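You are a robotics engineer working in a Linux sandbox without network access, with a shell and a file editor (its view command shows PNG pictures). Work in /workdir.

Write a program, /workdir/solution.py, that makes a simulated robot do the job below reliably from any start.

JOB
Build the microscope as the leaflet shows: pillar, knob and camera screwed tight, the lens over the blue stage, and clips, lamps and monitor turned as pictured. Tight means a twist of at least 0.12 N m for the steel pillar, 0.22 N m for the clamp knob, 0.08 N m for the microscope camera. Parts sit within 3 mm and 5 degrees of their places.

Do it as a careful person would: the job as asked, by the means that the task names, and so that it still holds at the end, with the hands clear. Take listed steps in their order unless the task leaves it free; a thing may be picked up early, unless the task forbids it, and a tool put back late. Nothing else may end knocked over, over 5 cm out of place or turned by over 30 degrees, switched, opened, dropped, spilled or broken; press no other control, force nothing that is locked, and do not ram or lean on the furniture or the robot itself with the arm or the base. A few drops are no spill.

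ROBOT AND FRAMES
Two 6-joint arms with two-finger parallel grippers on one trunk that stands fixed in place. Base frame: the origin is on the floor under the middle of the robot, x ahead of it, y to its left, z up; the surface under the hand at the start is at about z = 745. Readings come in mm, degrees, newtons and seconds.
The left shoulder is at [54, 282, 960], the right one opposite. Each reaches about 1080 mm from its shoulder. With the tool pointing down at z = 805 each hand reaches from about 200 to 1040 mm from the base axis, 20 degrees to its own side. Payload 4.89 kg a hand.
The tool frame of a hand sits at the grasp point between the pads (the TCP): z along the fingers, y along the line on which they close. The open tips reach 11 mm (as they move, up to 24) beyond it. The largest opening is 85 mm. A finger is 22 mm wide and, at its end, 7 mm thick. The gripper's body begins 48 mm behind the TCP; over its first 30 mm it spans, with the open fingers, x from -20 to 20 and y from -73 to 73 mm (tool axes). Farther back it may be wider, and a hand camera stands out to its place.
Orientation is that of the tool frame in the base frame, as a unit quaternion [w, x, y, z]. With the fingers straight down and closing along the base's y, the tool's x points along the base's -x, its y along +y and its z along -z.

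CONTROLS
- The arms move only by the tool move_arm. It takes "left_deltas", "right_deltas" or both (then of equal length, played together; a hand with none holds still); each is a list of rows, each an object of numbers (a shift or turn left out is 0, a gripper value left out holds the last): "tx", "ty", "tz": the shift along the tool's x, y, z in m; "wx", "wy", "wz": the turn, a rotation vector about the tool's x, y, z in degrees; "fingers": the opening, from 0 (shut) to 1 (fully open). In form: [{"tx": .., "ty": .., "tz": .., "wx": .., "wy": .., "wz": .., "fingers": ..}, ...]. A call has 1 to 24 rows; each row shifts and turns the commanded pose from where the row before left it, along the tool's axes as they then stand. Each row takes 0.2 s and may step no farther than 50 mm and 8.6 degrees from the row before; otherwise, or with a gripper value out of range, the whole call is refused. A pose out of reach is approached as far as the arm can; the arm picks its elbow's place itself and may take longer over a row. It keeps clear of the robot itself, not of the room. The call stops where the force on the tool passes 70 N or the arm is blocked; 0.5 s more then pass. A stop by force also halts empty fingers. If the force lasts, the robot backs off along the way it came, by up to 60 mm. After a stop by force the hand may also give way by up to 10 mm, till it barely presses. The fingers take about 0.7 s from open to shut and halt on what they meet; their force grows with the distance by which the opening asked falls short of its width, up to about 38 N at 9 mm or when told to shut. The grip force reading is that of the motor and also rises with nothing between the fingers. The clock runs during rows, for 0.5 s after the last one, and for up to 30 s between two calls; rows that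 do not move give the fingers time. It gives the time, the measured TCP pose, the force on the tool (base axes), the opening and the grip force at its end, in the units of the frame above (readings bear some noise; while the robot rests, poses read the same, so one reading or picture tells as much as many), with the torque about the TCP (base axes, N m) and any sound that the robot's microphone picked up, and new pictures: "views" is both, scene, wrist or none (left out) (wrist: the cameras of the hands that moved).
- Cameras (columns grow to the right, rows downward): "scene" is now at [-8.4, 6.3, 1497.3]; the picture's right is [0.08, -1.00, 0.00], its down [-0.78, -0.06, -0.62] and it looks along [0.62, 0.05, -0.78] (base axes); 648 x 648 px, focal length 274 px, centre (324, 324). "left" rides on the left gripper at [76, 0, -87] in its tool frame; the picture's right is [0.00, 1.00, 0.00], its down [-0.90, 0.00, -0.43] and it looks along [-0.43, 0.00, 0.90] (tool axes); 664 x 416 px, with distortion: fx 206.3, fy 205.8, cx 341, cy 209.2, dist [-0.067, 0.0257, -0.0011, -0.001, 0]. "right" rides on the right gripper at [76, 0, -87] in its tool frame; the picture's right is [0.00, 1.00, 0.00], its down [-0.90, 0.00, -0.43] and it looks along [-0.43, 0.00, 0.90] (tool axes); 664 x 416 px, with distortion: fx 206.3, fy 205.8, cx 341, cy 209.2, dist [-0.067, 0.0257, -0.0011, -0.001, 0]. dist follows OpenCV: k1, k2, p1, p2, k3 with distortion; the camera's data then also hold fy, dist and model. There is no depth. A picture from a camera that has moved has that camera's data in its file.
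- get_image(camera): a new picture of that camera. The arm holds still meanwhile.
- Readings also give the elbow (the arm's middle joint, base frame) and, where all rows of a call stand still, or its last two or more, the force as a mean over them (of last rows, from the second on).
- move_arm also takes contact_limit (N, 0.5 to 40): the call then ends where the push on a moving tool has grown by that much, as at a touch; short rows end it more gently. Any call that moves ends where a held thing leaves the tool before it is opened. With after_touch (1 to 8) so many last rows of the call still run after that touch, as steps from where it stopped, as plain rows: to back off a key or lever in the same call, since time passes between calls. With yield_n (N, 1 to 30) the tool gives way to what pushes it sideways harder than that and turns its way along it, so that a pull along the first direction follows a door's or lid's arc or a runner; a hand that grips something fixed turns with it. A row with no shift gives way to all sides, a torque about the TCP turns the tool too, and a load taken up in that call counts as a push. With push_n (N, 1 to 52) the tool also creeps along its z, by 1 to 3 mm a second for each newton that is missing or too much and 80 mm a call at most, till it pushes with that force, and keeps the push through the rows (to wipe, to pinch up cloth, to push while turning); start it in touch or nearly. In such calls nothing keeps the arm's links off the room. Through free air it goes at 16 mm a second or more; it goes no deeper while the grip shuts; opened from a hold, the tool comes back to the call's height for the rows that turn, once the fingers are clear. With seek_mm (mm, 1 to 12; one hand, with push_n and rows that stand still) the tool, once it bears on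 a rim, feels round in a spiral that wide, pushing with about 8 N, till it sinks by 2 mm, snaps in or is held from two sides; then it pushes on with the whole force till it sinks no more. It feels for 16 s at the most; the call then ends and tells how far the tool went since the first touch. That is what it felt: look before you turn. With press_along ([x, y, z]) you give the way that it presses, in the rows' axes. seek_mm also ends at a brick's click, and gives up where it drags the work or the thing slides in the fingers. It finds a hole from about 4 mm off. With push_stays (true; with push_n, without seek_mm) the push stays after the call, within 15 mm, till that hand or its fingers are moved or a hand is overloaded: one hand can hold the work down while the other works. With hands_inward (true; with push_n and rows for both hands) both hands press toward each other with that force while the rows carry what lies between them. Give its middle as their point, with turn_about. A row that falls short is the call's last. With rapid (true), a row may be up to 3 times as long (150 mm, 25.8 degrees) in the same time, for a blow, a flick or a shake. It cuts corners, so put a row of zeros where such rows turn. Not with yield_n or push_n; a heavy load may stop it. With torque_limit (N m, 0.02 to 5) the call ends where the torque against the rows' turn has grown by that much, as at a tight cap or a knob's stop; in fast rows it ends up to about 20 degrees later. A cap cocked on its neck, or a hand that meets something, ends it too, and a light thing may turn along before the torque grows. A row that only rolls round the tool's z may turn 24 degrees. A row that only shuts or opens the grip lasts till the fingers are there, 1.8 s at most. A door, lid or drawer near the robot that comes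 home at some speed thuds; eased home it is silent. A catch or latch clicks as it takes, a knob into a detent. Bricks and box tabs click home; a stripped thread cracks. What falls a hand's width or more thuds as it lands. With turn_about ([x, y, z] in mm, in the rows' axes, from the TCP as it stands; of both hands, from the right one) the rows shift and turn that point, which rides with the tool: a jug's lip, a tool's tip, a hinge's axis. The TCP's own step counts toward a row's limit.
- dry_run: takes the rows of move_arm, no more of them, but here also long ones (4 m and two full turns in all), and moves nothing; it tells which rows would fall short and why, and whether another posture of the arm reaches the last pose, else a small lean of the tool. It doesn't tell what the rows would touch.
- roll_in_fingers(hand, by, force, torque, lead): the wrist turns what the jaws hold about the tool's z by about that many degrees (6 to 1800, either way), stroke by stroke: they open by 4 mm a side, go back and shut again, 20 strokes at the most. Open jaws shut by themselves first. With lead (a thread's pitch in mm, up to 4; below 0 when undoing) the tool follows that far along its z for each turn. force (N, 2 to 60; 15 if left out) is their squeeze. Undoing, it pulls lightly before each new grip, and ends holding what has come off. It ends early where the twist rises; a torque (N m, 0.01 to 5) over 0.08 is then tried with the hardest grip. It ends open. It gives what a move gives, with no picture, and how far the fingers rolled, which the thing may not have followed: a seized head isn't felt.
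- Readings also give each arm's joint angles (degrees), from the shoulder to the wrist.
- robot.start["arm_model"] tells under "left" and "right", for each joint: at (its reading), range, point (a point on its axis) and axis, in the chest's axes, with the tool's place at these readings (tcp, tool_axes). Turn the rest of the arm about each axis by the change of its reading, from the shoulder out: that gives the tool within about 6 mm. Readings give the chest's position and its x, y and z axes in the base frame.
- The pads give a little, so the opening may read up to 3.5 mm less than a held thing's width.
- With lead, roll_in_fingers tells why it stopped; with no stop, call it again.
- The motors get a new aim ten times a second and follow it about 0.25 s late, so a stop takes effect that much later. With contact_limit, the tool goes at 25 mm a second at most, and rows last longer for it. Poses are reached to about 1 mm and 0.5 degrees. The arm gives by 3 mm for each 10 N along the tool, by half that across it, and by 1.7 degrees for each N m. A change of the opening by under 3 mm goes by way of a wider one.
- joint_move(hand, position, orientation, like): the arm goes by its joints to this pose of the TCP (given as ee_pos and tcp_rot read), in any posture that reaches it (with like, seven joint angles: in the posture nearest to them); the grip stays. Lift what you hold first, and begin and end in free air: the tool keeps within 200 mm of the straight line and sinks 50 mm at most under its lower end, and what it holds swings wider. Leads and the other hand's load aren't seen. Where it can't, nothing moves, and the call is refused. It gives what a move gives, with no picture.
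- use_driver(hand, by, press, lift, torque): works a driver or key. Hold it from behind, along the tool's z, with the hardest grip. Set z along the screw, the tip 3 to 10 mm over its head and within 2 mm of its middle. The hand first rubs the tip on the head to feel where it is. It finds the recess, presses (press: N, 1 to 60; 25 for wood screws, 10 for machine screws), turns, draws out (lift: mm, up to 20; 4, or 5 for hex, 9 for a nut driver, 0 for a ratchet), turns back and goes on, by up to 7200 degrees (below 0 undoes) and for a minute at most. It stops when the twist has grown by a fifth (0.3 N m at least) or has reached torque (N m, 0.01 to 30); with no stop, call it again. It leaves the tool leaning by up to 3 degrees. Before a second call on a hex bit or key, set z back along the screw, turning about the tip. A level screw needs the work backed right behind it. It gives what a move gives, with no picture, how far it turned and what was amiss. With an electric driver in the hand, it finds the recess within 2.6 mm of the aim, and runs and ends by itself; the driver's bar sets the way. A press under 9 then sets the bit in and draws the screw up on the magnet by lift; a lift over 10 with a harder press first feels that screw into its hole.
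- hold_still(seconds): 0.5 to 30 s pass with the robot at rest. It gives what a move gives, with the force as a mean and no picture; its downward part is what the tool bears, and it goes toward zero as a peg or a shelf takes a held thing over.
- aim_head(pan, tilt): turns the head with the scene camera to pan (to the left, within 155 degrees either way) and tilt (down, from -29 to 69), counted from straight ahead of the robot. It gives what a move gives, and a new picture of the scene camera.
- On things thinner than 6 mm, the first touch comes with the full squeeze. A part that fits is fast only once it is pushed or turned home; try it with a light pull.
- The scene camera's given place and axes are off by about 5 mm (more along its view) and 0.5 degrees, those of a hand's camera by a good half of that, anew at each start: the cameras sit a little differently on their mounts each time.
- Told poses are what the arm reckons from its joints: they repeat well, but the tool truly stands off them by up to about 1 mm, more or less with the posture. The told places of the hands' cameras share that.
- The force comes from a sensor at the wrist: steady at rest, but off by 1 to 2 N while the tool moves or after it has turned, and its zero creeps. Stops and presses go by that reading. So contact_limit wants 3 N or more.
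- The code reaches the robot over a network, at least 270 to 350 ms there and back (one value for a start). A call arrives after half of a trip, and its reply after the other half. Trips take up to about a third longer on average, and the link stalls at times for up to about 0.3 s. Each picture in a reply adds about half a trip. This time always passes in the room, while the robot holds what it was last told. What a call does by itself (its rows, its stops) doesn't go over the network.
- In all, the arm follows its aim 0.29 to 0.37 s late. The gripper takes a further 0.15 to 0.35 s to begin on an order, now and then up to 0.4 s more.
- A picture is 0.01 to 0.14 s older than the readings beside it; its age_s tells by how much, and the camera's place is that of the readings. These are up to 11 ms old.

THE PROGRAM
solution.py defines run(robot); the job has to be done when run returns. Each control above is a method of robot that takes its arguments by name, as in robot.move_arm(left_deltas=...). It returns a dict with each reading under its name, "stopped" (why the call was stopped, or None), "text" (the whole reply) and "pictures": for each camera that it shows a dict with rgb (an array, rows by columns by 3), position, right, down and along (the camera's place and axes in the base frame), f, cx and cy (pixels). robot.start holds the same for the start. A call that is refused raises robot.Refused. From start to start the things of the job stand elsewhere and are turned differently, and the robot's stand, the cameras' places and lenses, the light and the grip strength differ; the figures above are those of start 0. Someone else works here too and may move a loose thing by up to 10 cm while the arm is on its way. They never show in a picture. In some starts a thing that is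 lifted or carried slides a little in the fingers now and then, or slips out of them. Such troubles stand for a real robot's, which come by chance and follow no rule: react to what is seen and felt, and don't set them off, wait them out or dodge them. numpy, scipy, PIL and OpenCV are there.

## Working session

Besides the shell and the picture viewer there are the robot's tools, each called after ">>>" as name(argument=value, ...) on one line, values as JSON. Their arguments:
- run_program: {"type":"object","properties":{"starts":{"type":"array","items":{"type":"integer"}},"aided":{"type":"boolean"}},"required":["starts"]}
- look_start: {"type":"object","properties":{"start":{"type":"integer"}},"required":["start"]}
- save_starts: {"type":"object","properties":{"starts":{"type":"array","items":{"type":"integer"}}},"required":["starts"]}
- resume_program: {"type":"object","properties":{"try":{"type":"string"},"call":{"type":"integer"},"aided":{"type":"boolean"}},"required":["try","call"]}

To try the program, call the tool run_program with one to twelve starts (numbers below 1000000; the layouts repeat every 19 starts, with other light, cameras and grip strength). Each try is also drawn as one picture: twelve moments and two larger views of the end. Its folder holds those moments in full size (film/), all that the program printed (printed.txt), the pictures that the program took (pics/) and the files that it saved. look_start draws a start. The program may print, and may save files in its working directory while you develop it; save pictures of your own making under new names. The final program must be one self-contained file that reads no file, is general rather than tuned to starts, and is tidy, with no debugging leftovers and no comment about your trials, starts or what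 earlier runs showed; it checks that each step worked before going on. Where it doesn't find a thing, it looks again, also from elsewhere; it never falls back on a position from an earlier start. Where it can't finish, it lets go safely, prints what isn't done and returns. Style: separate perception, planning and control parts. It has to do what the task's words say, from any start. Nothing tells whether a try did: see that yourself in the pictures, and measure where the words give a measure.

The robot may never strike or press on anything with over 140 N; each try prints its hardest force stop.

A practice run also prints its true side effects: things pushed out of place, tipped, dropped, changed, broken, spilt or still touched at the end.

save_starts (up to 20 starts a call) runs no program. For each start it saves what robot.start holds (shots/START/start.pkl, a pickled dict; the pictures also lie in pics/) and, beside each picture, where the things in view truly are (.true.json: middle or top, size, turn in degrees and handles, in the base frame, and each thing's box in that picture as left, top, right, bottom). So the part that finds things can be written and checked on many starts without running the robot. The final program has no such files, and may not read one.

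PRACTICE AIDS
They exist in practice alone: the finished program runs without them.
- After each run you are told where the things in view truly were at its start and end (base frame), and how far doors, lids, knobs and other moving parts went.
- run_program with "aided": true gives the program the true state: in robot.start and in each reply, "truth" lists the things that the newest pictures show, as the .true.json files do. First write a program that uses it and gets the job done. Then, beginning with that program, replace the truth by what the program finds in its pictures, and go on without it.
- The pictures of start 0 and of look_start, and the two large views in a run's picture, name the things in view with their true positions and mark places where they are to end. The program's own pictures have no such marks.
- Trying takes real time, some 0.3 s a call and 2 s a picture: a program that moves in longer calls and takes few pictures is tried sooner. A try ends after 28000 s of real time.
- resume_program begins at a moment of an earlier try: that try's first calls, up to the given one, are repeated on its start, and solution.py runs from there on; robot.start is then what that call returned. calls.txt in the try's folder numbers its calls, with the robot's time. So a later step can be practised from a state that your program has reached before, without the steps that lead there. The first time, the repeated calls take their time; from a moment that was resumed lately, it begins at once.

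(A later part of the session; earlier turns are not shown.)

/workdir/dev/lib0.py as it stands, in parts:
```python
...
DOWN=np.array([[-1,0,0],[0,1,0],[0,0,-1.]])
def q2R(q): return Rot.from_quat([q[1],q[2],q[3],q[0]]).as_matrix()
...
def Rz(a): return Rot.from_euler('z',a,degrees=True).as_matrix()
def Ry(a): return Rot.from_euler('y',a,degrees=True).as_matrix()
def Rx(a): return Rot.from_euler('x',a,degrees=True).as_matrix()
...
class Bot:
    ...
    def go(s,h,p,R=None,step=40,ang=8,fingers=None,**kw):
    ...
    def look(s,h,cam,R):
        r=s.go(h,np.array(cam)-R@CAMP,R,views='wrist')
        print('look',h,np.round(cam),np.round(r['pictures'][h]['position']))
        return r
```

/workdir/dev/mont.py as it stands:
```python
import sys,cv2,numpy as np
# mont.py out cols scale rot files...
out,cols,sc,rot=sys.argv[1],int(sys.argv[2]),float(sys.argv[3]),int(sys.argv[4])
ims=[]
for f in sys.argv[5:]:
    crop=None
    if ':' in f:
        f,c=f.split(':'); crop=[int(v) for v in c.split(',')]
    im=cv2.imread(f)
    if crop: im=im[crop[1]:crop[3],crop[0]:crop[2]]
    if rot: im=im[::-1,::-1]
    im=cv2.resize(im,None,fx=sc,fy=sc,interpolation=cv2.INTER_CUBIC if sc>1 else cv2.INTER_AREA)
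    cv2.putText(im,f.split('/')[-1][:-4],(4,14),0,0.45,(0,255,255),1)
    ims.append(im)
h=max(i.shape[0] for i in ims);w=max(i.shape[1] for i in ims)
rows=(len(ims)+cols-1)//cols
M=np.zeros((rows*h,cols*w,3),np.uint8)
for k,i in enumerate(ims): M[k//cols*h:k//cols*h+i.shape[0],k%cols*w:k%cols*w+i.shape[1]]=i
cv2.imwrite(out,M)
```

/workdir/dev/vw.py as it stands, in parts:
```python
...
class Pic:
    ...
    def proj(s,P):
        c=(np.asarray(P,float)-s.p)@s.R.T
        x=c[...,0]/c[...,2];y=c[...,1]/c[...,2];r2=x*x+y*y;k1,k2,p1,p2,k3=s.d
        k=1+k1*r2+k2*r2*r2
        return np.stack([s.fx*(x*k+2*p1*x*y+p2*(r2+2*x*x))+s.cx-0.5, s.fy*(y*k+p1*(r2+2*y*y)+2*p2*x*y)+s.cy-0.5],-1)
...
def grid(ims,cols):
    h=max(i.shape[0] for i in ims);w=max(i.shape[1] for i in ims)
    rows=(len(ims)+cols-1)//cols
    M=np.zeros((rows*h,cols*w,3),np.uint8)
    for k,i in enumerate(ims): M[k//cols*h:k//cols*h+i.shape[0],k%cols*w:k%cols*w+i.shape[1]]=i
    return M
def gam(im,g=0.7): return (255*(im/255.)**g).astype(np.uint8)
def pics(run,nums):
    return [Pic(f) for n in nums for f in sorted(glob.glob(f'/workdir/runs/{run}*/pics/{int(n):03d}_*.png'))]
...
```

View /tmp/a.png

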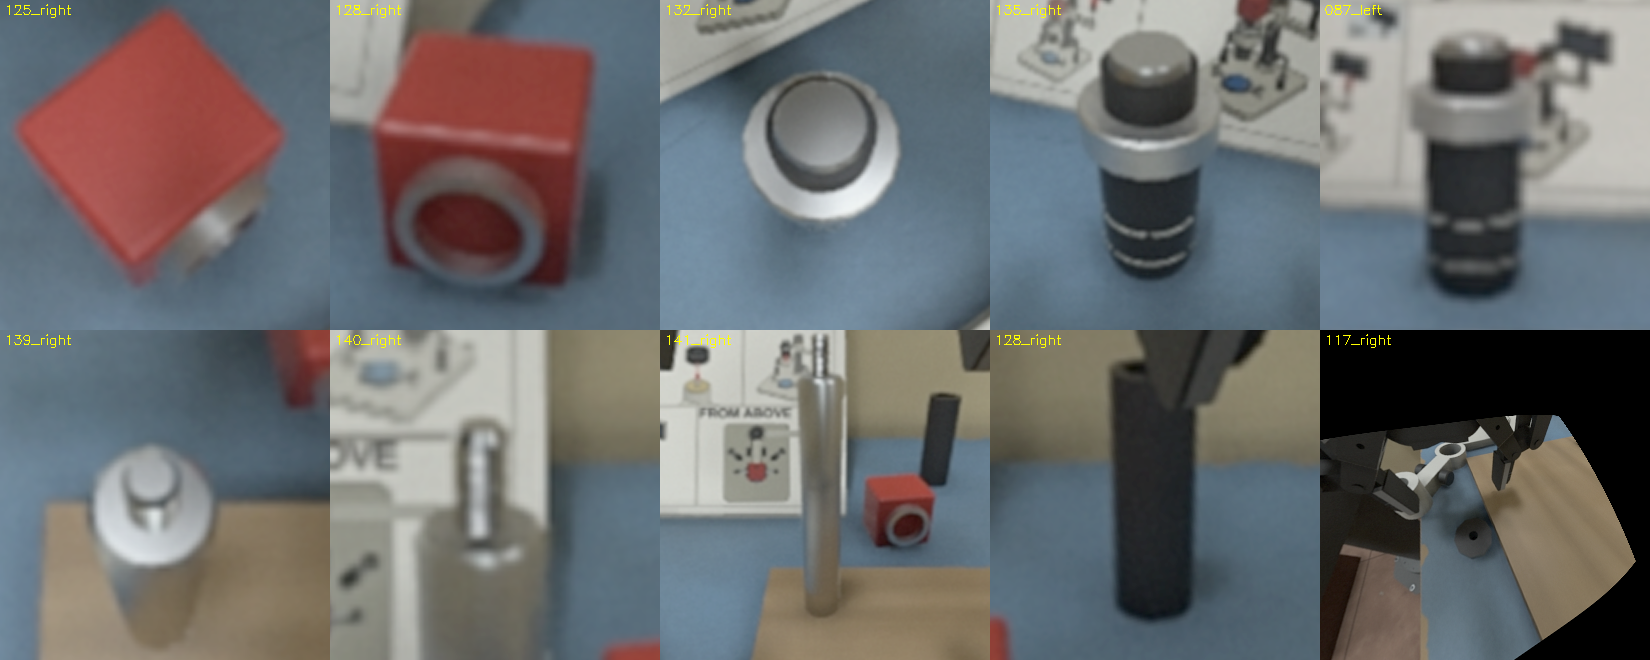

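View /tmp/b.png

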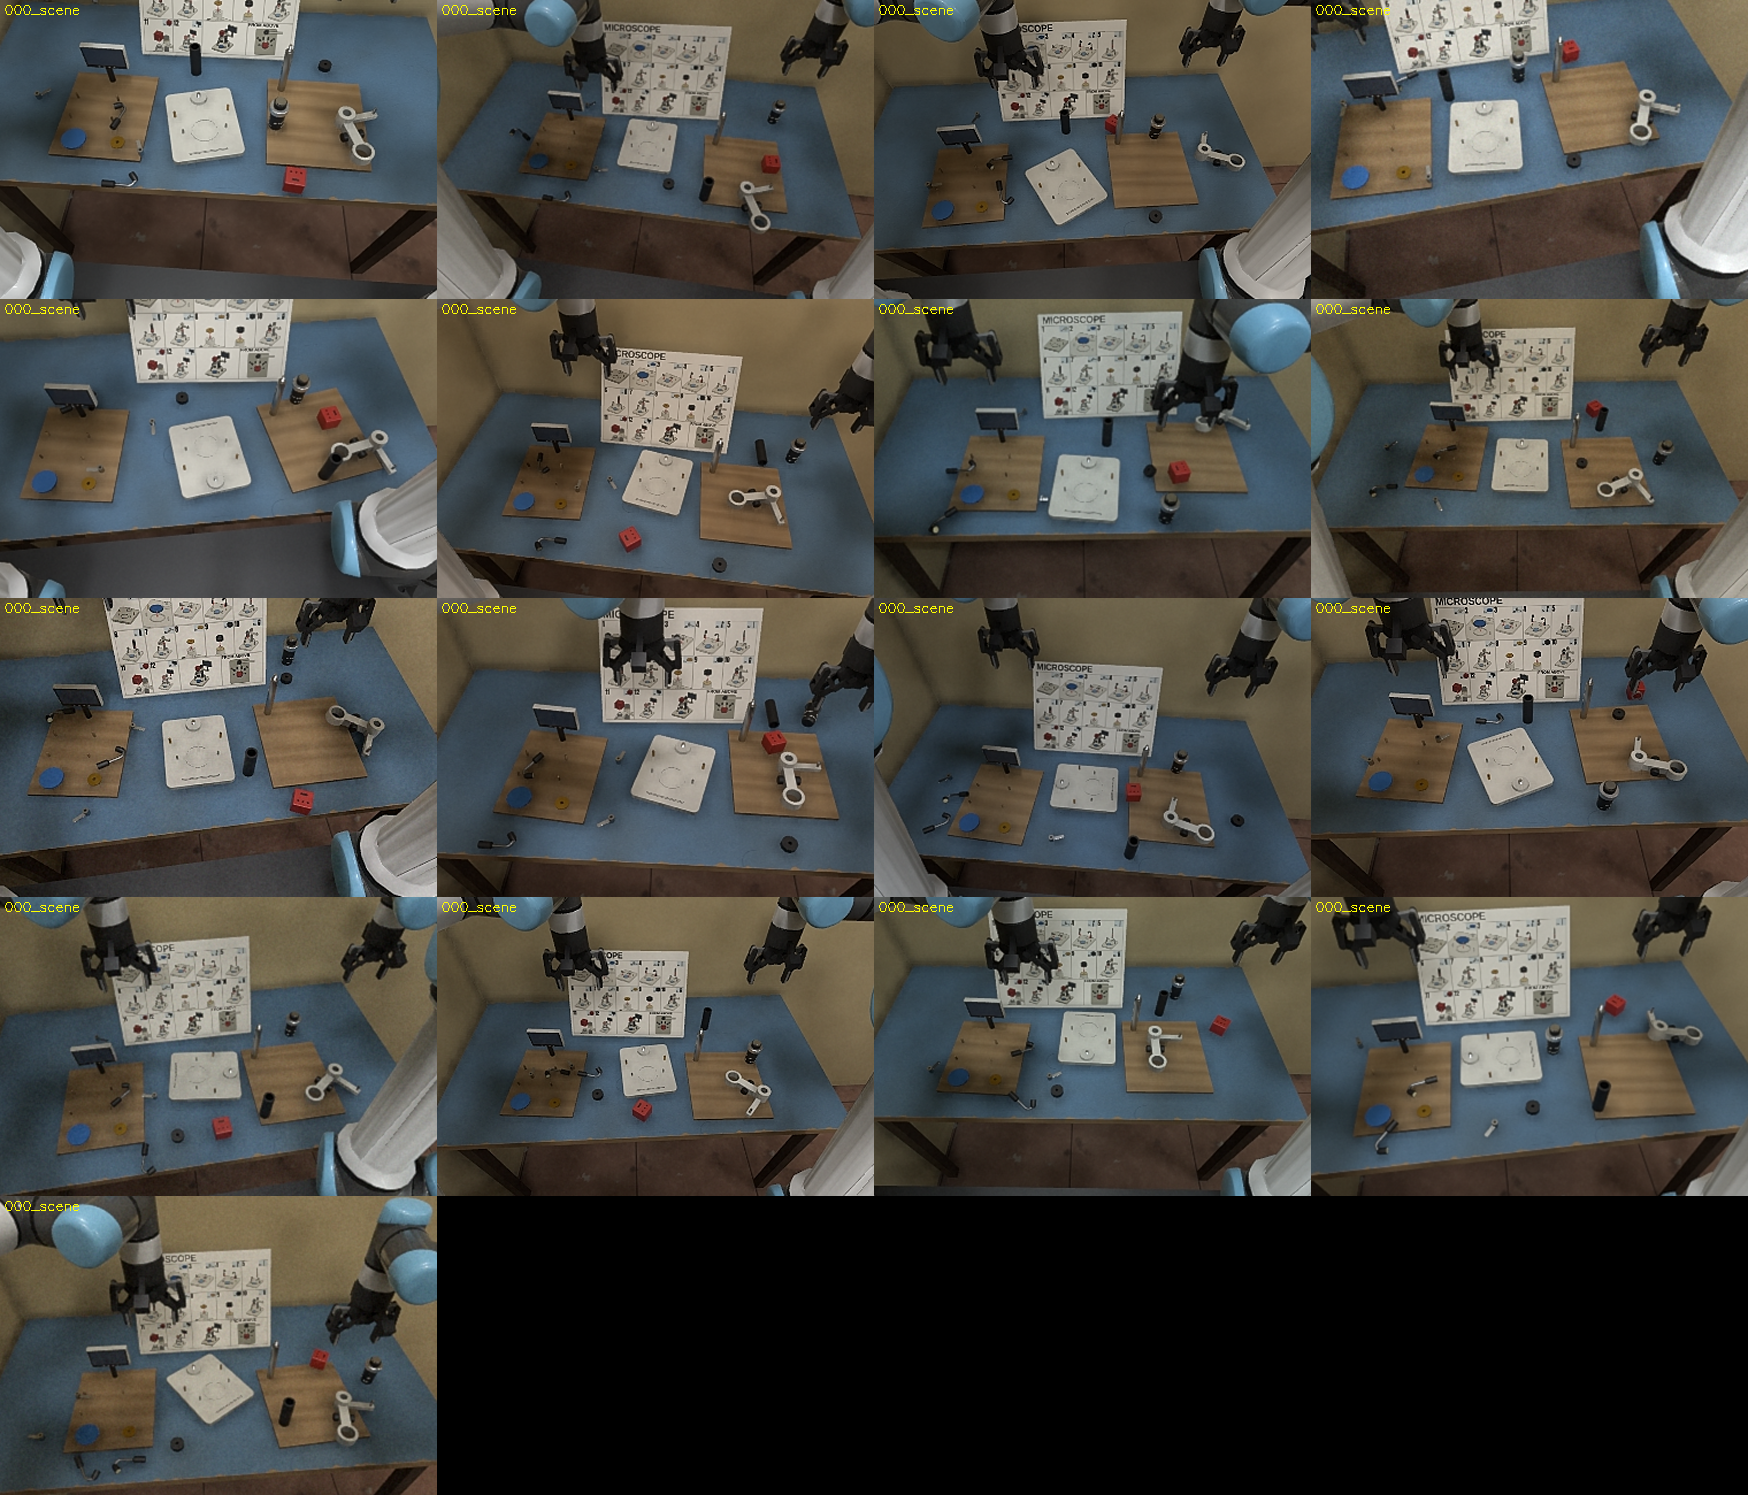

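```bash
cd /workdir; ls -l --time-style=full-iso runs/004_start0/ | cut -c25-; python3 - <<'E'
import pickle,numpy as np,sys
sys.path.insert(0,'dev')
from lib0 import *
np.set_printoptions(precision=3,suppress=True,linewidth=200)
for s in range(0,19,2):
    d=pickle.load(open(f'shots/{s}/start.pkl','rb'))
    for h in ['left','right']:
        p=d['pictures'][h]; R=np.array(d['arm_model'][h]['tool_axes']).T; R2=q2R(d[h+'_tcp_rot'])
        print(s,h,R2.T@(p['position']-d[h+'_ee_pos']),R2.T@p['along'],R.T@p['along'],p['f'],p['fy'],p['cx'],p['cy'],p['dist'][:2],d[h+'_ee_pos'])
    p=d['pictures']['scene'];print('   ',p['position'],p['f'],d['chest position'],d['head pan, tilt'],d['arm_model']['left']['point'][0])
E
```

```text
   2138 1970-01-01 00:00:00.000000000 +0000 calls.txt
   4096 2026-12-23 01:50:11.518892250 +0000 film
 988829 1970-01-01 00:00:00.000000000 +0000 film.png
   4096 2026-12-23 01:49:57.812468485 +0000 pics
   2995 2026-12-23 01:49:57.830892865 +0000 printed.txt
   3253 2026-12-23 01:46:56.021961557 +0000 solution.py
0 left [ 76.2   0.4 -86.2] [-0.43  -0.001  0.903] [-0.43  -0.     0.903] 206.3 205.8 341.0 209.2 [-0.067  0.026] [677.5, 260.0, 992.5]
0 right [ 76.8   0.3 -87.2] [-0.43  -0.     0.903] [-0.43  -0.     0.903] 206.3 205.8 341.0 209.2 [-0.067  0.026] [591.4, -242.0, 990.5]
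    [  -8.4    6.3 1497.3] 273.7 [-0.1, -0.2, 959.9] [4.6, 51.5] [60.0, 420.0, 0.0]
2 left [ 76.299   0.553 -85.9  ] [-0.43  -0.001  0.903] [-0.43  -0.     0.903] 206.3 205.8 341.0 209.2 [-0.067  0.026] [601.6, 319.3, 1049.7]
2 right [ 76.825  -0.279 -87.354] [-0.43  -0.001  0.903] [-0.43  -0.     0.903] 206.3 205.8 341.0 209.2 [-0.067  0.026] [570.8, -216.7, 1094.4]
    [ -17.2    4.3 1487. ] 320.9 [0.2, 0.1, 959.9] [3.6, 59.5] [60.0, 420.0, 0.0]
4 left [ 76.501  -0.247 -85.6  ] [-0.431 -0.001  0.902] [-0.431 -0.     0.902] 206.3 205.8 341.0 209.2 [-0.067  0.026] [544.4, 133.8, 1023.5]
4 right [ 75.5     0.251 -86.9  ] [-0.431 -0.001  0.902] [-0.431 -0.     0.902] 206.3 205.8 341.0 209.2 [-0.067  0.026] [621.4, -353.0, 1006.9]
    [ -13.7   -4.1 1490.7] 248.4 [-0.0, -0.1, 960.0] [-3.3, 56.5] [60.0, 420.0, 0.0]
6 left [ 76.301  -0.247 -86.   ] [-0.429  0.001  0.903] [-0.429  0.002  0.903] 206.3 205.8 341.0 209.2 [-0.067  0.026] [541.6, 144.3, 1055.5]
6 right [ 75.925   0.378 -87.253] [-0.428  0.001  0.904] [-0.428  0.001  0.904] 206.3 205.8 341.0 209.2 [-0.067  0.026] [561.5, -369.4, 1091.9]
    [ -22.2   -6.6 1482.4] 286.3 [-0.1, 0.1, 960.1] [-5.9, 63.5] [60.0, 420.0, 0.0]
8 left [ 76.6   0.1 -86. ] [-0.43  -0.001  0.903] [-0.43  -0.     0.903] 206.3 205.8 341.0 209.2 [-0.067  0.026] [588.6, 211.4, 1092.8]
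8 right [ 76.   -0.4 -87.2] [-0.43  -0.     0.903] [-0.43  -0.     0.903] 206.3 205.8 341.0 209.2 [-0.067  0.026] [519.6, -210.2, 1040.8]
    [  -5.7   -1.6 1500.8] 316.7 [0.1, -0.0, 959.9] [-1.2, 49.0] [60.0, 420.0, 0.0]
10 left [ 76.628  -0.047 -86.153] [-0.43   0.001  0.903] [-0.43   0.002  0.903] 206.3 205.8 341.0 209.2 [-0.067  0.026] [653.2, 169.0, 1056.3]
10 right [ 76.027  -0.522 -87.051] [-0.43   0.002  0.903] [-0.43   0.002  0.903] 206.3 205.8 341.0 209.2 [-0.067  0.026] [547.2, -331.3, 1002.9]
    [ -17.5   -8.7 1487.1] 291.7 [0.0, -0.2, 960.0] [-7.2, 59.5] [60.0, 420.0, 0.0]
12 left [ 76.299   0.453 -85.8  ] [-0.43  -0.     0.903] [-0.43  -0.     0.903] 206.3 205.8 341.0 209.2 [-0.067  0.026] [650.4, 246.1, 1093.7]
12 right [ 77.    0.1 -87.1] [-0.43  -0.     0.902] [-0.43  -0.     0.903] 206.3 205.8 341.0 209.2 [-0.067  0.026] [602.6, -315.1, 1075.9]
    [  -7.3    6.  1499. ] 242.7 [-0.0, 0.2, 960.1] [4.4, 50.3] [60.0, 420.0, 0.0]
14 left [ 76.2    -0.048 -86.2  ] [-0.43   0.001  0.903] [-0.43   0.001  0.903] 206.3 205.8 341.0 209.2 [-0.067  0.026] [554.3, 86.3, 1076.9]
14 right [ 75.626  -0.2   -87.251] [-0.429  0.001  0.903] [-0.43   0.001  0.903] 206.3 205.8 341.0 209.2 [-0.067  0.026] [591.0, -517.0, 1005.1]
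    [ -10.5  -11.6 1495.5] 265.3 [-0.0, 0.0, 960.1] [-8.7, 52.9] [60.0, 420.0, 0.0]
16 left [ 76.2     0.048 -85.9  ] [-0.432 -0.001  0.902] [-0.432 -0.001  0.902] 206.3 205.8 341.0 209.2 [-0.067  0.026] [542.7, 138.9, 1046.9]
16 right [ 76.6   0.5 -87.2] [-0.432 -0.001  0.902] [-0.432 -0.001  0.902] 206.3 205.8 341.0 209.2 [-0.067  0.026] [644.5, -405.1, 1026.9]
    [ -11.4    1.3 1493.4] 270.1 [-0.1, 0.0, 960.0] [1.0, 54.5] [60.0, 420.0, 0.0]
18 left [ 76.5  -0.2 -86.2] [-0.431 -0.     0.902] [-0.431 -0.     0.902] 206.3 205.8 341.0 209.2 [-0.067  0.026] [554.8, 79.4, 1062.4]
18 right [ 76.3  -0.3 -87.2] [-0.431 -0.     0.902] [-0.431 -0.     0.902] 206.3 205.8 341.0 209.2 [-0.067  0.026] [536.0, -368.7, 994.3]
    [  -3.6   -6.  1504.6] 295.5 [-0.1, -0.1, 959.8] [-4.2, 46.3] [60.0, 420.0, 0.0]
```

```bash
cd /workdir; cat > /tmp/o.py <<'E'
import sys; sys.path.insert(0,'/workdir/dev')
from vw import *; from lib0 import *
def ortho(p,c,yaw,z,sx,sy,k,vert=False):
    u=(np.arange(int(sx*k))+.5)/k-sx/2; v=sy/2-(np.arange(int(sy*k))+.5)/k
    R=Rz(yaw); P=np.array([c[0],c[1],z])+u[None,:,None]*R[:,0]+v[:,None,None]*(R[:,2] if vert else R[:,1])
    m=p.proj(P).astype(np.float32); im=gam(cv2.remap(p.im,m[...,0],m[...,1],cv2.INTER_CUBIC))
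    for x in range(-200,201,10):
        for y in range(-200,201,10):
            cv2.circle(im,(int((x+sx/2)*k),int((sy/2-y)*k)),2 if (x%50==0 and y%50==0) else 1,(0,0,255) if x==0 or y==0 else (0,255,0),-1)
    return im
if __name__=='__main__':
    ims=[ortho(p,(422,20),95,761,190,220,3) for p in pics('004',[81,83,84])]
    ims+=[ortho(p,(432,-298),33,z,140,160,4) for p,z in zip(pics('004',[104,105,106]),[795,781,767])]
    cv2.imwrite('/tmp/a.png',grid(ims,3))
    ims=[ortho(p,(375,480),-110+90,753,70,100,6) for p in pics('004',[21,22])]
    ims+=[ortho(p,(601,50),-90,795,70,100,6,True) for p in pics('004',[87,12])]
    cv2.imwrite('/tmp/b.png',grid(ims,4))
E
python3 /tmp/o.py
```

```text
(no output)
```

View /tmp/a.png

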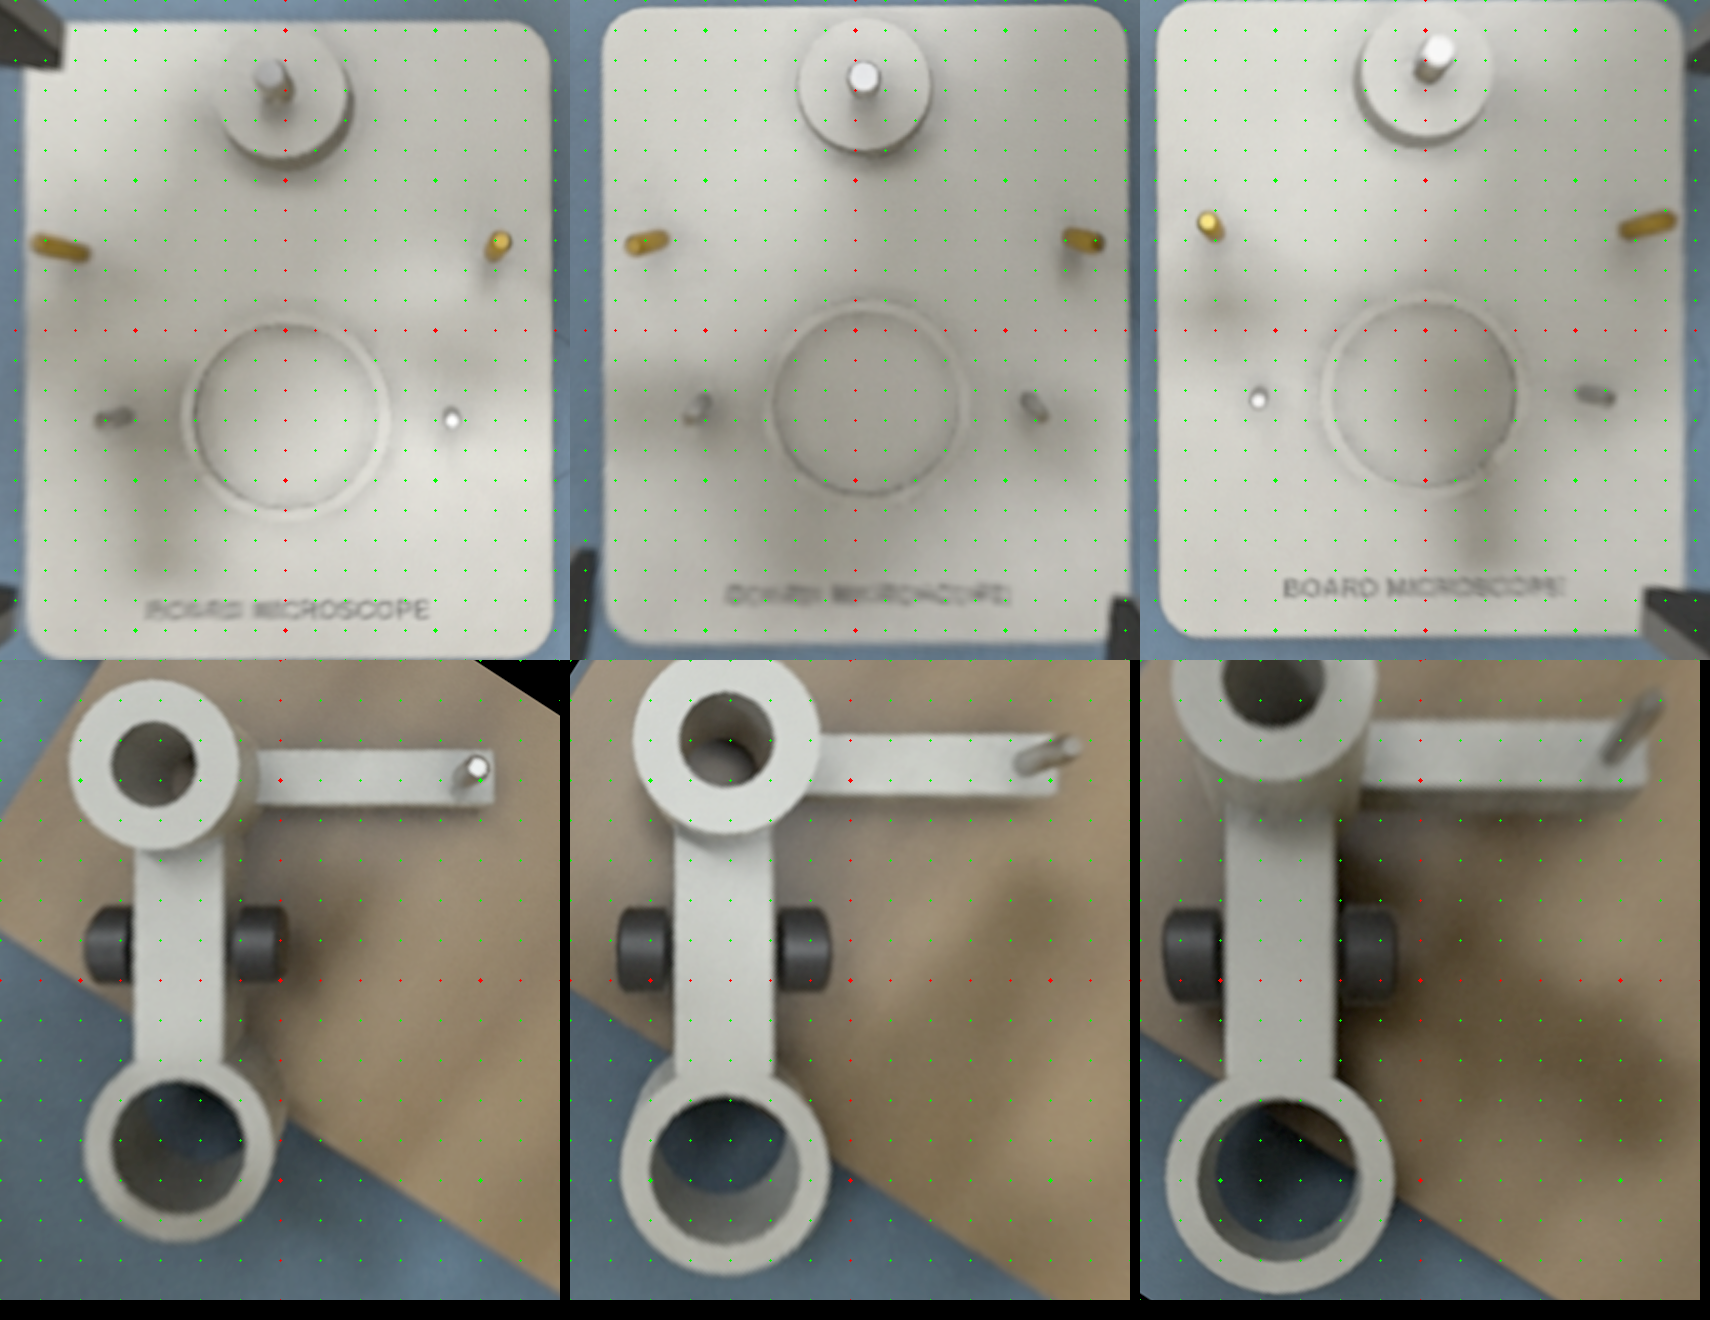

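View /tmp/b.png

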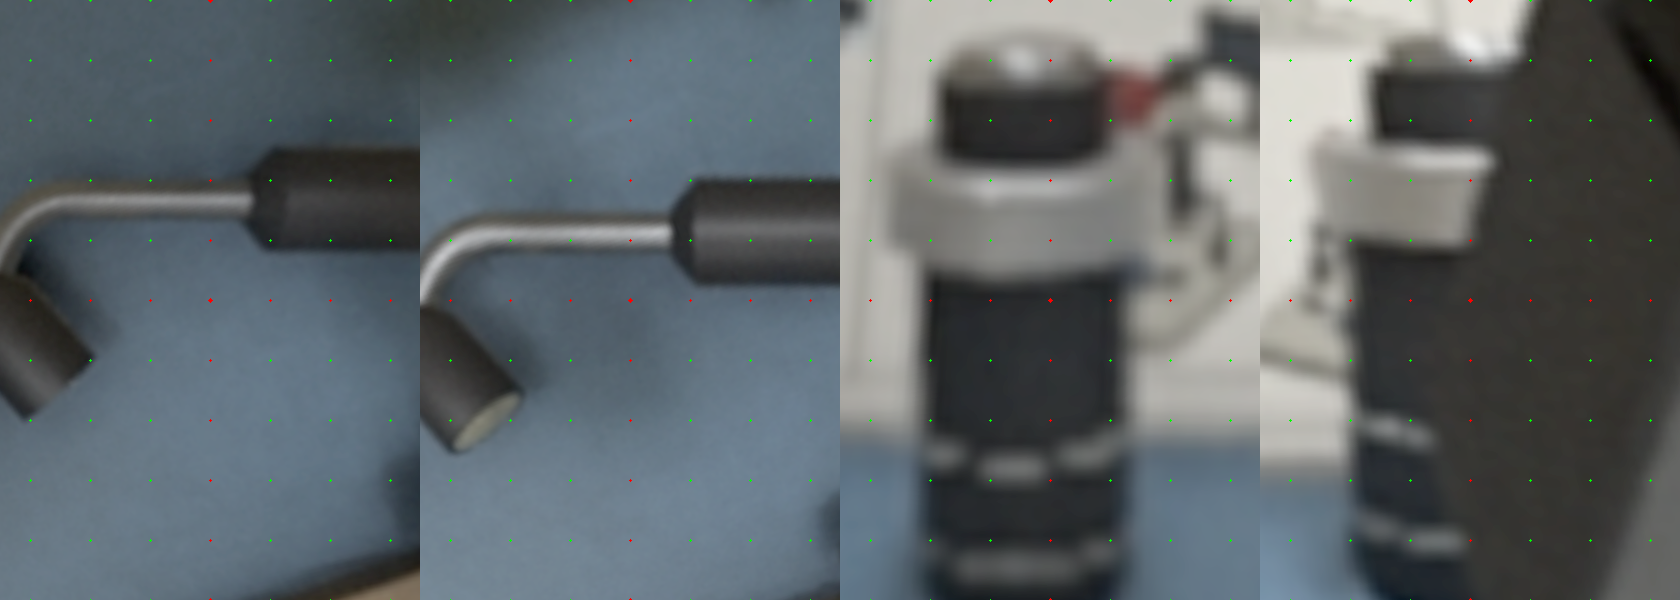

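```bash
cd /workdir; cat > dev/rec.py <<'E'
import pickle as _pk, time as _tm, os as _os
class Recorder:
    """dev only: saves every reply"""
    def __init__(s,robot):
        s._r=robot; s.start=robot.start; s.Refused=robot.Refused; s.n=0
        _os.makedirs('rec',exist_ok=True); s._log=open('replies.txt','w'); s._save('start',{},robot.start)
    def _save(s,name,kw,r):
        d=dict(r); d['call']=(name,kw)
        if d.get('pictures'):
            import cv2
            for c,p in d['pictures'].items(): p['tag']=s.n
            d['pictures']={c:dict(p,rgb=cv2.imencode('.png',p['rgb'])[1]) for c,p in d['pictures'].items()}
        _pk.dump(d,open(f'rec/{s.n:04d}.pkl','wb'))
        k={a:(b if not a.endswith('deltas') else f'{len(b)} rows') for a,b in kw.items()}
        s._log.write(f'#### {s.n} {name} {k}\n{r.get("text")}\n'); s._log.flush()
        s.n+=1
    def __getattr__(s,name):
        f=getattr(s._r,name)
        def g(**kw):
            try: r=f(**kw)
            except s.Refused as e:
                s._save(name,kw,dict(text='REFUSED '+str(e),refused=str(e))); raise
            s._save(name,kw,r); return r
        return g
E
cat > dev/e3.py <<'E'
def aim(b,h,c,yaw,dist,tilt=0,roll=0):
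    R=Rz(yaw)@Ry(-tilt)@Rx(roll)@DOWN
    d=R@np.array([-np.sin(np.radians(10)),0,np.cos(np.radians(10))])
    return b.look(h,np.array(c)-d*dist,R)
def grip(b,h,f,views='wrist'):
    b.last=b.r.move_arm(**{h+'_deltas':[{'fingers':f},{},{}]},views=views)
def run(robot):
    robot=Recorder(robot); b=Bot(robot)
    c=[422,20,761]
    for h,o,sg in [('left','right',1),('right','left',-1)]:
        b.go(o,[500,-400*sg,1000],DOWN)
        b.go(h,[450,20,1000],DOWN)
        for y,d,t,r in [(0,270,0,0),(-120,200,0,0),(-60,200,0,0),(0,200,0,0),(60,200,0,0),(120,200,0,0),(80*sg,190,40,0),(40*sg,190,40,0),(-40*sg,200,20,0),(0,150,0,0)]:
            aim(b,h,c,y,d,t,r)
        b.go(h,[410,20,800],DOWN,views='wrist')
        for f in [.75,.5,.25,0]: grip(b,h,f)
        for f in [0,.25,.5,.75,1]:
            grip(b,h,f,'none')
            b.go(h,[410,20,790],DOWN)
            r=b.go(h,[410,20,765],DOWN,step=1.1,contact_limit=4)
            print(f,r[h+'_ee_pos'],r[h+'_opening'],r[h+'_wrist_force'],r['stopped'])
            b.go(h,[410,20,800],DOWN)
        b.go(h,[450,20,1000],DOWN)
    b.go('right',[500,-300,1050],DOWN)
    b.go('left',[480,120,950],DOWN)
    R=Rz(90)@Ry(-70)@DOWN
    b.look('right',[480,-130,1030],R)
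    for f,y in [(1,90),(0.5,90),(0,90),(0,0),(1,-90)]:
        b.go('left',[480,120,950],Rz(y)@DOWN,fingers=f); grip(b,'left',f,'none')
        robot.get_image(camera='right')
    print(robot.dry_run(left_deltas=[dict(tx=0.5),dict(tz=-0.9)]))
    print(robot.dry_run(left_deltas=[dict(tx=0.05)]))
    print(robot.get_image(camera='scene').keys())
E
cat dev/rec.py dev/lib0.py dev/e3.py > solution.py
```

```text
(no output)
```

>>> run_program(starts=[0], aided=true)

```text
start 0: the program ran to its end; ended at 310 s after 117 calls; force stops 0; side effects: none; picture: runs/005_start0/film.png
truly, at the start (base frame, mm): microscope base middle [422.0, 20.0, 764.0], turned 95.0 degrees; stage plate middle [370.0, 370.0, 766.0], turned -90.0 degrees; stage clip middle [394.0, 164.0, 754.0], turned -58.0 degrees; spot lamp middle [375.0, 480.0, 753.0], turned -110.0 degrees; stage clip middle [531.0, 511.0, 754.0], turned 78.0 degrees; spot lamp middle [434.0, 430.0, 762.0], turned -109.0 degrees; spacer sleeve middle [749.0, -257.0, 790.0], turned 70.0 degrees; focus arm middle [432.0, -298.0, 775.0], turned 33.0 degrees; brass washer middle [370.0, 265.0, 764.0], turned -90.0 degrees; zoom lens middle [601.0, 50.0, 791.0], turned 62.0 degrees; small monitor middle [572.0, 325.0, 814.0], turned -90.0 degrees; steel pillar middle [560.0, -140.0, 828.0], turned -90.0 degrees; clamp knob middle [306.0, -240.0, 754.0], turned 84.0 degrees; microscope camera middle [647.0, -199.0, 767.0], turned 100.0 degrees; parts board middle [462.0, -225.0, 756.0], turned -90.0 degrees; microscope leaflet middle [769.0, 50.0, 878.0], turned -90.0 degrees
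truly, at the end (base frame, mm): microscope base middle [422.0, 20.0, 764.0], turned 95.0 degrees; stage plate middle [370.0, 370.0, 766.0], turned -90.0 degrees; stage clip middle [394.0, 164.0, 754.0], turned -58.0 degrees; spot lamp middle [375.0, 480.0, 753.0], turned -110.0 degrees; stage clip middle [531.0, 511.0, 754.0], turned 78.0 degrees; spot lamp middle [434.0, 430.0, 762.0], turned -109.0 degrees; spacer sleeve middle [749.0, -257.0, 790.0], turned 70.0 degrees; focus arm middle [432.0, -298.0, 775.0], turned 33.0 degrees; brass washer middle [370.0, 265.0, 764.0], turned -90.0 degrees; zoom lens middle [601.0, 50.0, 791.0], turned 62.0 degrees; small monitor middle [572.0, 325.0, 814.0], turned -90.0 degrees; steel pillar middle [560.0, -140.0, 828.0], turned -90.0 degrees; clamp knob middle [306.0, -240.0, 754.0], turned 84.0 degrees; microscope camera middle [647.0, -199.0, 767.0], turned 100.0 degrees; peg board middle [463.0, 315.0, 759.0], turned -90.0 degrees; microscope leaflet middle [769.0, 50.0, 878.0], turned -90.0 degrees
 0, 'foot_top_z': [745.0, 1010.0]}], 'pictures': {}}
{'stopped': None, 'text': 'every row is in reach', 'every row is in reach': '', 'truth': [{'name': 'microscope base', 'centre': [422.0, 20.0, 764.0], 'size': [170.0, 206.0, 39.0], 'yaw': 95.0, 'tilt': 0, 'foot_top_z': [745.0, 784.0]}, {'name': 'stage plate', 'centre': [370.0, 370.0, 766.0], 'size': [58.0, 58.0, 6.0], 'yaw': -90.0, 'tilt': 0, 'foot_top_z': [763.0, 769.0]}, {'name': 'stage clip', 'centre': [394.0, 164.0, 754.0], 'size': [43.0, 14.0, 18.0], 'yaw': -58.0, 'tilt': 0, 'foot_top_z': [745.0, 763.0]}, {'name': 'spot lamp', 'centre': [375.0, 480.0, 753.0], 'size': [44.0, 17.0, 79.0], 'yaw': -110.0, 'tilt': 90, 'foot_top_z': [744.0, 762.0]}, {'name': 'stage clip', 'centre':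 [531.0, 511.0, 754.0], 'size': [43.0, 14.0, 18.0], 'yaw': 78.0, 'tilt': 0, 'foot_top_z': [745.0, 763.0]}, {'name': 'spot lamp', 'centre': [434.0, 430.0, 762.0], 'size': [44.0, 17.0, 79.0], 'yaw': -109.0, 'tilt': 100, 'foot_top_z': [733.0, 791.0]}, {'name': 'spacer sleeve', 'centre': [749.0, -257.0, 790.0], 'size': [30.0, 30.0, 90.0], 'yaw': 70.0, 'tilt': 0, 'foot_top_z': [745.0, 835.0]}, {'name': 'focus arm', 'centre': [432.0, -298.0, 775.0], 'size': [113.0, 144.0, 40.0], 'yaw': 33.0, 'tilt': 0, 'foot_top_z': [755.0, 795.0]}, {'name': 'brass washer', 'centre': [370.0, 265.0, 764.0], 'size': [34.0, 32.0, 3.0], 'yaw': -90.0, 'tilt': 0, 'foot_top_z': [763.0, 766.0]}, {'name': 'zoom lens', 'centre': [601.0, 50.0, 791.0], 'size': [46.0, 46.0, 92.0], 'yaw': 62.0, 'tilt': 0, 'foot_top_z': [745.0, 837.0]}, {'name': 'small monitor', 'centre': [572.0, 325.0, 814.0], 'size': [108.0, 17.0, 118.0], 'yaw': -90.0, 'tilt': 0, 'foot_top_z': [755.0, 873.0]}, {'name': 'steel pillar', 'centre': [560.0, -140.0, 828.0], 'size': [20.0, 20.0, 146.0], 'yaw': -90.0, 'tilt': 0, 'foot_top_z': [755.0, 901.0]}, {'name': 'clamp knob', 'centre': [306.0, -240.0, 754.0], 'size': [36.0, 34.0, 19.0], 'yaw': 84.0, 'tilt': 0, 'foot_top_z': [745.0, 764.0]}, {'name': 'microscope camera', 'centre': [647.0, -199.0, 767.0], 'size': [44.0, 44.0, 46.0], 'yaw': 100.0, 'tilt': 90, 'foot_top_z': [745.0, 789.0]}, {'name': 'peg board', 'centre': [463.0, 315.0, 759.0], 'size': [220.0, 265.0, 28.0], 'yaw': -90.0, 'tilt': 0, 'foot_top_z': [745.0, 773.0]}, {'name': 'microscope leaflet', 'centre': [769.0, 50.0, 878.0], 'size': [420.0, 193.0, 265.0], 'yaw': -90.0, 'tilt': 0, 'foot_top_z': [745.0, 1010.0]}], 'pictures': {}}
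dict_keys(['stopped', 'text', 'taken', 'truth', 'pictures'])
```

```bash
cd /workdir; grep -v '^look' runs/005_start0/printed.txt | cut -c1-420 | head -11; cat > dev/ld.py <<'E'
import pickle,glob,cv2,numpy as np
np.set_printoptions(precision=2,suppress=True,linewidth=200)
def rundir(run): return sorted(glob.glob(f'/workdir/runs/{int(run):03d}_*'))[0]
def reply(run,n):
    d=pickle.load(open(f'{rundir(run)}/rec/{n:04d}.pkl','rb'))
    for p in d.get('pictures',{}).values(): p['rgb']=cv2.imdecode(p['rgb'],1)
    return d
def replies(run):
    return [reply(run,n) for n in range(len(glob.glob(rundir(run)+'/rec/*.pkl')))]
E
python3 - <<'E'
import sys; sys.path.insert(0,'dev')
from ld import *; from lib0 import *
for n,d in enumerate(replies(5)):
    for h,p in d.get('pictures',{}).items():
        if h+'_ee_pos' not in d: print(n,h,d['text']); continue
        R=q2R(d[h+'_tcp_rot']); C=np.array([p['right'],p['down'],p['along']]).T
        R2=C@Rz(-90)@Ry(25.5)
        print(n,h,R2.T@(p['position']-d[h+'_ee_pos']),np.degrees(Rot.from_matrix(R.T@R2).as_rotvec()),d[h+'_opening'],d[h+'_ee_pos'],d['chest position'])
E
F=($(ls runs/005_start0/pics/*right.png | tail -5)); python3 dev/mont.py /tmp/a.png 5 1.4 1 $(for f in ${F[@]}; do echo $f:210,100,470,416; done)
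```

```text
STOP stopped in row 3 (left hand): the force on the tool changed by as much as was asked; the commanded pose now lies on the row's line, as far along as the tool got
0 [410.2, 20.1, 790.3] 0.0 [0.0, 0.0, 0.8] stopped in row 3 (left hand): the force on the tool changed by as much as was asked; the commanded pose now lies on the row's line, as far along as the tool got
STOP stopped in row 3 (left hand): the force on the tool changed by as much as was asked; the commanded pose now lies on the row's line, as far along as the tool got
0.25 [410.2, 19.9, 790.6] 20.8 [0.3, -0.2, 0.4] stopped in row 3 (left hand): the force on the tool changed by as much as was asked; the commanded pose now lies on the row's line, as far along as the tool got
STOP stopped in row 5 (left hand): the force on the tool changed by as much as was asked; the commanded pose now lies on the row's line, as far along as the tool got
0.5 [409.8, 19.8, 788.2] 43.1 [-0.5, -0.5, 0.0] stopped in row 5 (left hand): the force on the tool changed by as much as was asked; the commanded pose now lies on the row's line, as far along as the tool got
STOP stopped in row 11 (left hand): the force on the tool changed by as much as was asked; the commanded pose now lies on the row's line, as far along as the tool got
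0.75 [410.8, 20.3, 781.8] 63.9 [-0.6, 0.2, 0.3] stopped in row 11 (left hand): the force on the tool changed by as much as was asked; the commanded pose now lies on the row's line, as far along as the tool got
STOP stopped in row 17 (left hand): the force on the tool changed by as much as was asked; the commanded pose now lies on the row's line, as far along as the tool got
1 [409.7, 19.9, 774.5] 85.2 [0.3, 0.4, 0.8] stopped in row 17 (left hand): the force on the tool changed by as much as was asked; the commanded pose now lies on the row's line, as far along as the tool got
0 [332.3, 78.1, 822.5] 0.0 [-0.3, -0.2, 0.3] None
0 scene clock: 0.0
left_ee_pos: [677.5, 260.0, 992.5]
left_tcp_rot: [0.0, 0.0, 1.0, 0.0]
left_wrist_force: [0.0, 0.0, 0.0]
left_torque: [0.0, 0.0, 0.0]
left_opening: 85.2
left_grasp_force: 0.0
left_joint angles: [2.4, 20.8, 0.0, 87.4, 108.2, 90.0, 2.4]
left_elbow: [210.9, 407.1, 1357.0]
right_ee_pos: [591.4, -242.0, 990.5]
right_tcp_rot: [0.0, 0.0, 1.0, 0.0]
right_wrist_force: [0.0, 0.0, 0.0]
right_torque: [0.0, 0.0, 0.0]
right_opening: 85.2
right_grasp_force: 0.1
right_joint angles: [4.7, 10.8, 0.0, 100.8, 111.7, 90.0, 4.7]
right_elbow: [139.0, -405.9, 1377.0]
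chest position: [-0.1, -0.2, 959.9]
chest axes: [[1.0, 0.0, 0.0], [0.0, 1.0, 0.0], [0.0, 0.0, 1.0]]
head pan, tilt: [4.6, 51.5]
0 right [ 76.83   0.3  -87.17] [ 0.02  0.02 -0.02] 85.2 [591.4, -242.0, 990.5] [-0.1, -0.2, 959.9]
0 left [ 76.23   0.3  -86.17] [0.03 0.02 0.04] 85.2 [677.5, 260.0, 992.5] [-0.1, -0.2, 959.9]
3 left [ 76.11  -0.05 -86.01] [ 0.01 -0.04  0.02] 85.2 [450.6, 20.2, 940.1] [-0.1, -0.2, 959.9]
4 left [ 76.63   0.16 -86.14] [-0.04 -0.02 -0.01] 85.2 [401.4, -16.5, 871.6] [-0.1, -0.2, 959.9]
5 left [ 76.58   0.18 -86.01] [-0.03 -0.07 -0.04] 85.2 [443.0, -15.1, 871.1] [-0.1, -0.2, 959.9]
6 left [ 76.16   0.07 -86.01] [0.06 0.07 0.03] 85.2 [463.1, 19.9, 870.6] [-0.1, -0.2, 959.9]
7 left [ 76.05   0.06 -85.98] [-0.01  0.03 -0.03] 85.2 [442.2, 56.0, 870.7] [-0.1, -0.2, 959.9]
8 left [ 76.37  -0.32 -85.98] [-0.01  0.02  0.03] 85.2 [401.4, 55.8, 871.2] [-0.2, -0.2, 959.9]
9 left [ 76.62   0.09 -85.99] [0.02 0.04 0.05] 85.2 [416.9, -11.1, 865.6] [-0.1, -0.3, 959.9]
10 left [ 76.38  -0.03 -86.12] [0.07 0.08 0.01] 85.2 [397.8, 0.0, 865.8] [-0.2, -0.1, 959.9]
11 left [ 76.68   0.45 -85.95] [-0.04 -0.03 -0.04] 85.2 [423.5, 19.3, 877.7] [0.0, -0.2, 959.9]
12 left [ 76.1    0.14 -86.  ] [ 0.09  0.   -0.02] 85.2 [471.1, 19.6, 822.3] [0.0, -0.2, 959.9]
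13 left [ 75.97   0.17 -85.99] [ 0.02  0.01 -0.06] 85.2 [410.0, 20.2, 799.6] [-0.1, -0.2, 959.9]
14 left [ 76.05   0.01 -85.82] [ 0.03  0.02 -0.03] 64.5 [410.1, 20.1, 799.6] [-0.1, -0.2, 959.9]
15 left [ 76.15   0.01 -85.82] [ 0.03  0.02 -0.03] 42.5 [410.1, 20.1, 799.6] [-0.1, -0.2, 959.9]
16 left [ 76.05   0.01 -85.82] [ 0.04  0.02 -0.03] 21.1 [410.1, 20.1, 799.6] [-0.1, -0.2, 959.9]
17 left [ 76.05  -0.09 -85.82] [ 0.03  0.02 -0.03] 0.0 [410.1, 20.2, 799.6] [-0.1, -0.2, 959.9]
41 right [ 77.02   0.24 -87.21] [ 0.05 -0.04 -0.02] 85.2 [452.2, 20.0, 939.9] [-0.1, -0.2, 959.9]
42 right [ 76.13  -0.67 -87.15] [ 0.03 -0.01  0.01] 85.2 [401.2, -15.5, 870.9] [-0.1, -0.1, 959.9]
43 right [ 76.57  -0.03 -87.05] [ 0.03 -0.07 -0.02] 85.2 [442.1, -15.4, 870.8] [-0.1, -0.2, 959.9]
44 right [ 76.96   0.17 -87.26] [-0.03  0.03 -0.04] 85.2 [463.8, 20.0, 870.6] [-0.1, -0.2, 959.9]
45 right [ 76.56   0.21 -87.22] [ 0.    0.09 -0.  ] 85.2 [442.4, 56.0, 870.8] [-0.1, -0.2, 959.9]
46 right [ 75.87   0.29 -86.97] [0.03 0.02 0.02] 85.2 [401.1, 55.1, 871.2] [-0.1, -0.2, 959.9]
47 right [ 75.93  -0.53 -86.81] [-0.05  0.1   0.08] 85.2 [411.6, 53.3, 867.6] [-0.1, -0.2, 959.9]
48 right [ 75.66  -0.26 -86.97] [-0.1  -0.05 -0.02] 85.2 [410.4, 53.3, 867.4] [-0.1, -0.2, 959.9]
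49 right [ 75.55  -0.24 -86.93] [-0.16  0.   -0.03] 85.2 [409.2, 54.5, 867.3] [-0.2, -0.2, 959.9]
50 right [ 75.54  -0.24 -86.93] [-0.16 -0.   -0.03] 85.2 [409.3, 54.4, 867.3] [-0.1, -0.2, 959.9]
51 right [ 75.76  -0.34 -87.09] [-0.12  0.01 -0.  ] 85.2 [409.1, 55.3, 867.3] [-0.1, -0.2, 959.9]
52 right [ 75.72  -0.32 -87.17] [-0.12  0.02  0.  ] 64.5 [409.1, 55.3, 867.3] [-0.1, -0.2, 959.9]
53 right [ 75.72  -0.32 -87.15] [-0.12  0.02  0.  ] 42.5 [409.1, 55.3, 867.3] [-0.1, -0.2, 959.9]
54 right [ 75.73  -0.32 -87.16] [-0.12  0.02 -0.  ] 21.1 [409.1, 55.3, 867.3] [-0.1, -0.2, 959.9]
55 right [ 75.71  -0.32 -87.16] [-0.12  0.02  0.  ] 0.0 [409.1, 55.3, 867.3] [-0.1, -0.2, 959.9]
99 right [ 75.87  -0.17 -87.17] [ 0.01 -0.06  0.08] 84.9 [319.9, 75.6, 822.0] [-0.1, -0.2, 959.9]
102 right taken
105 right taken
108 right taken
111 right taken
114 right taken
117 scene taken
```

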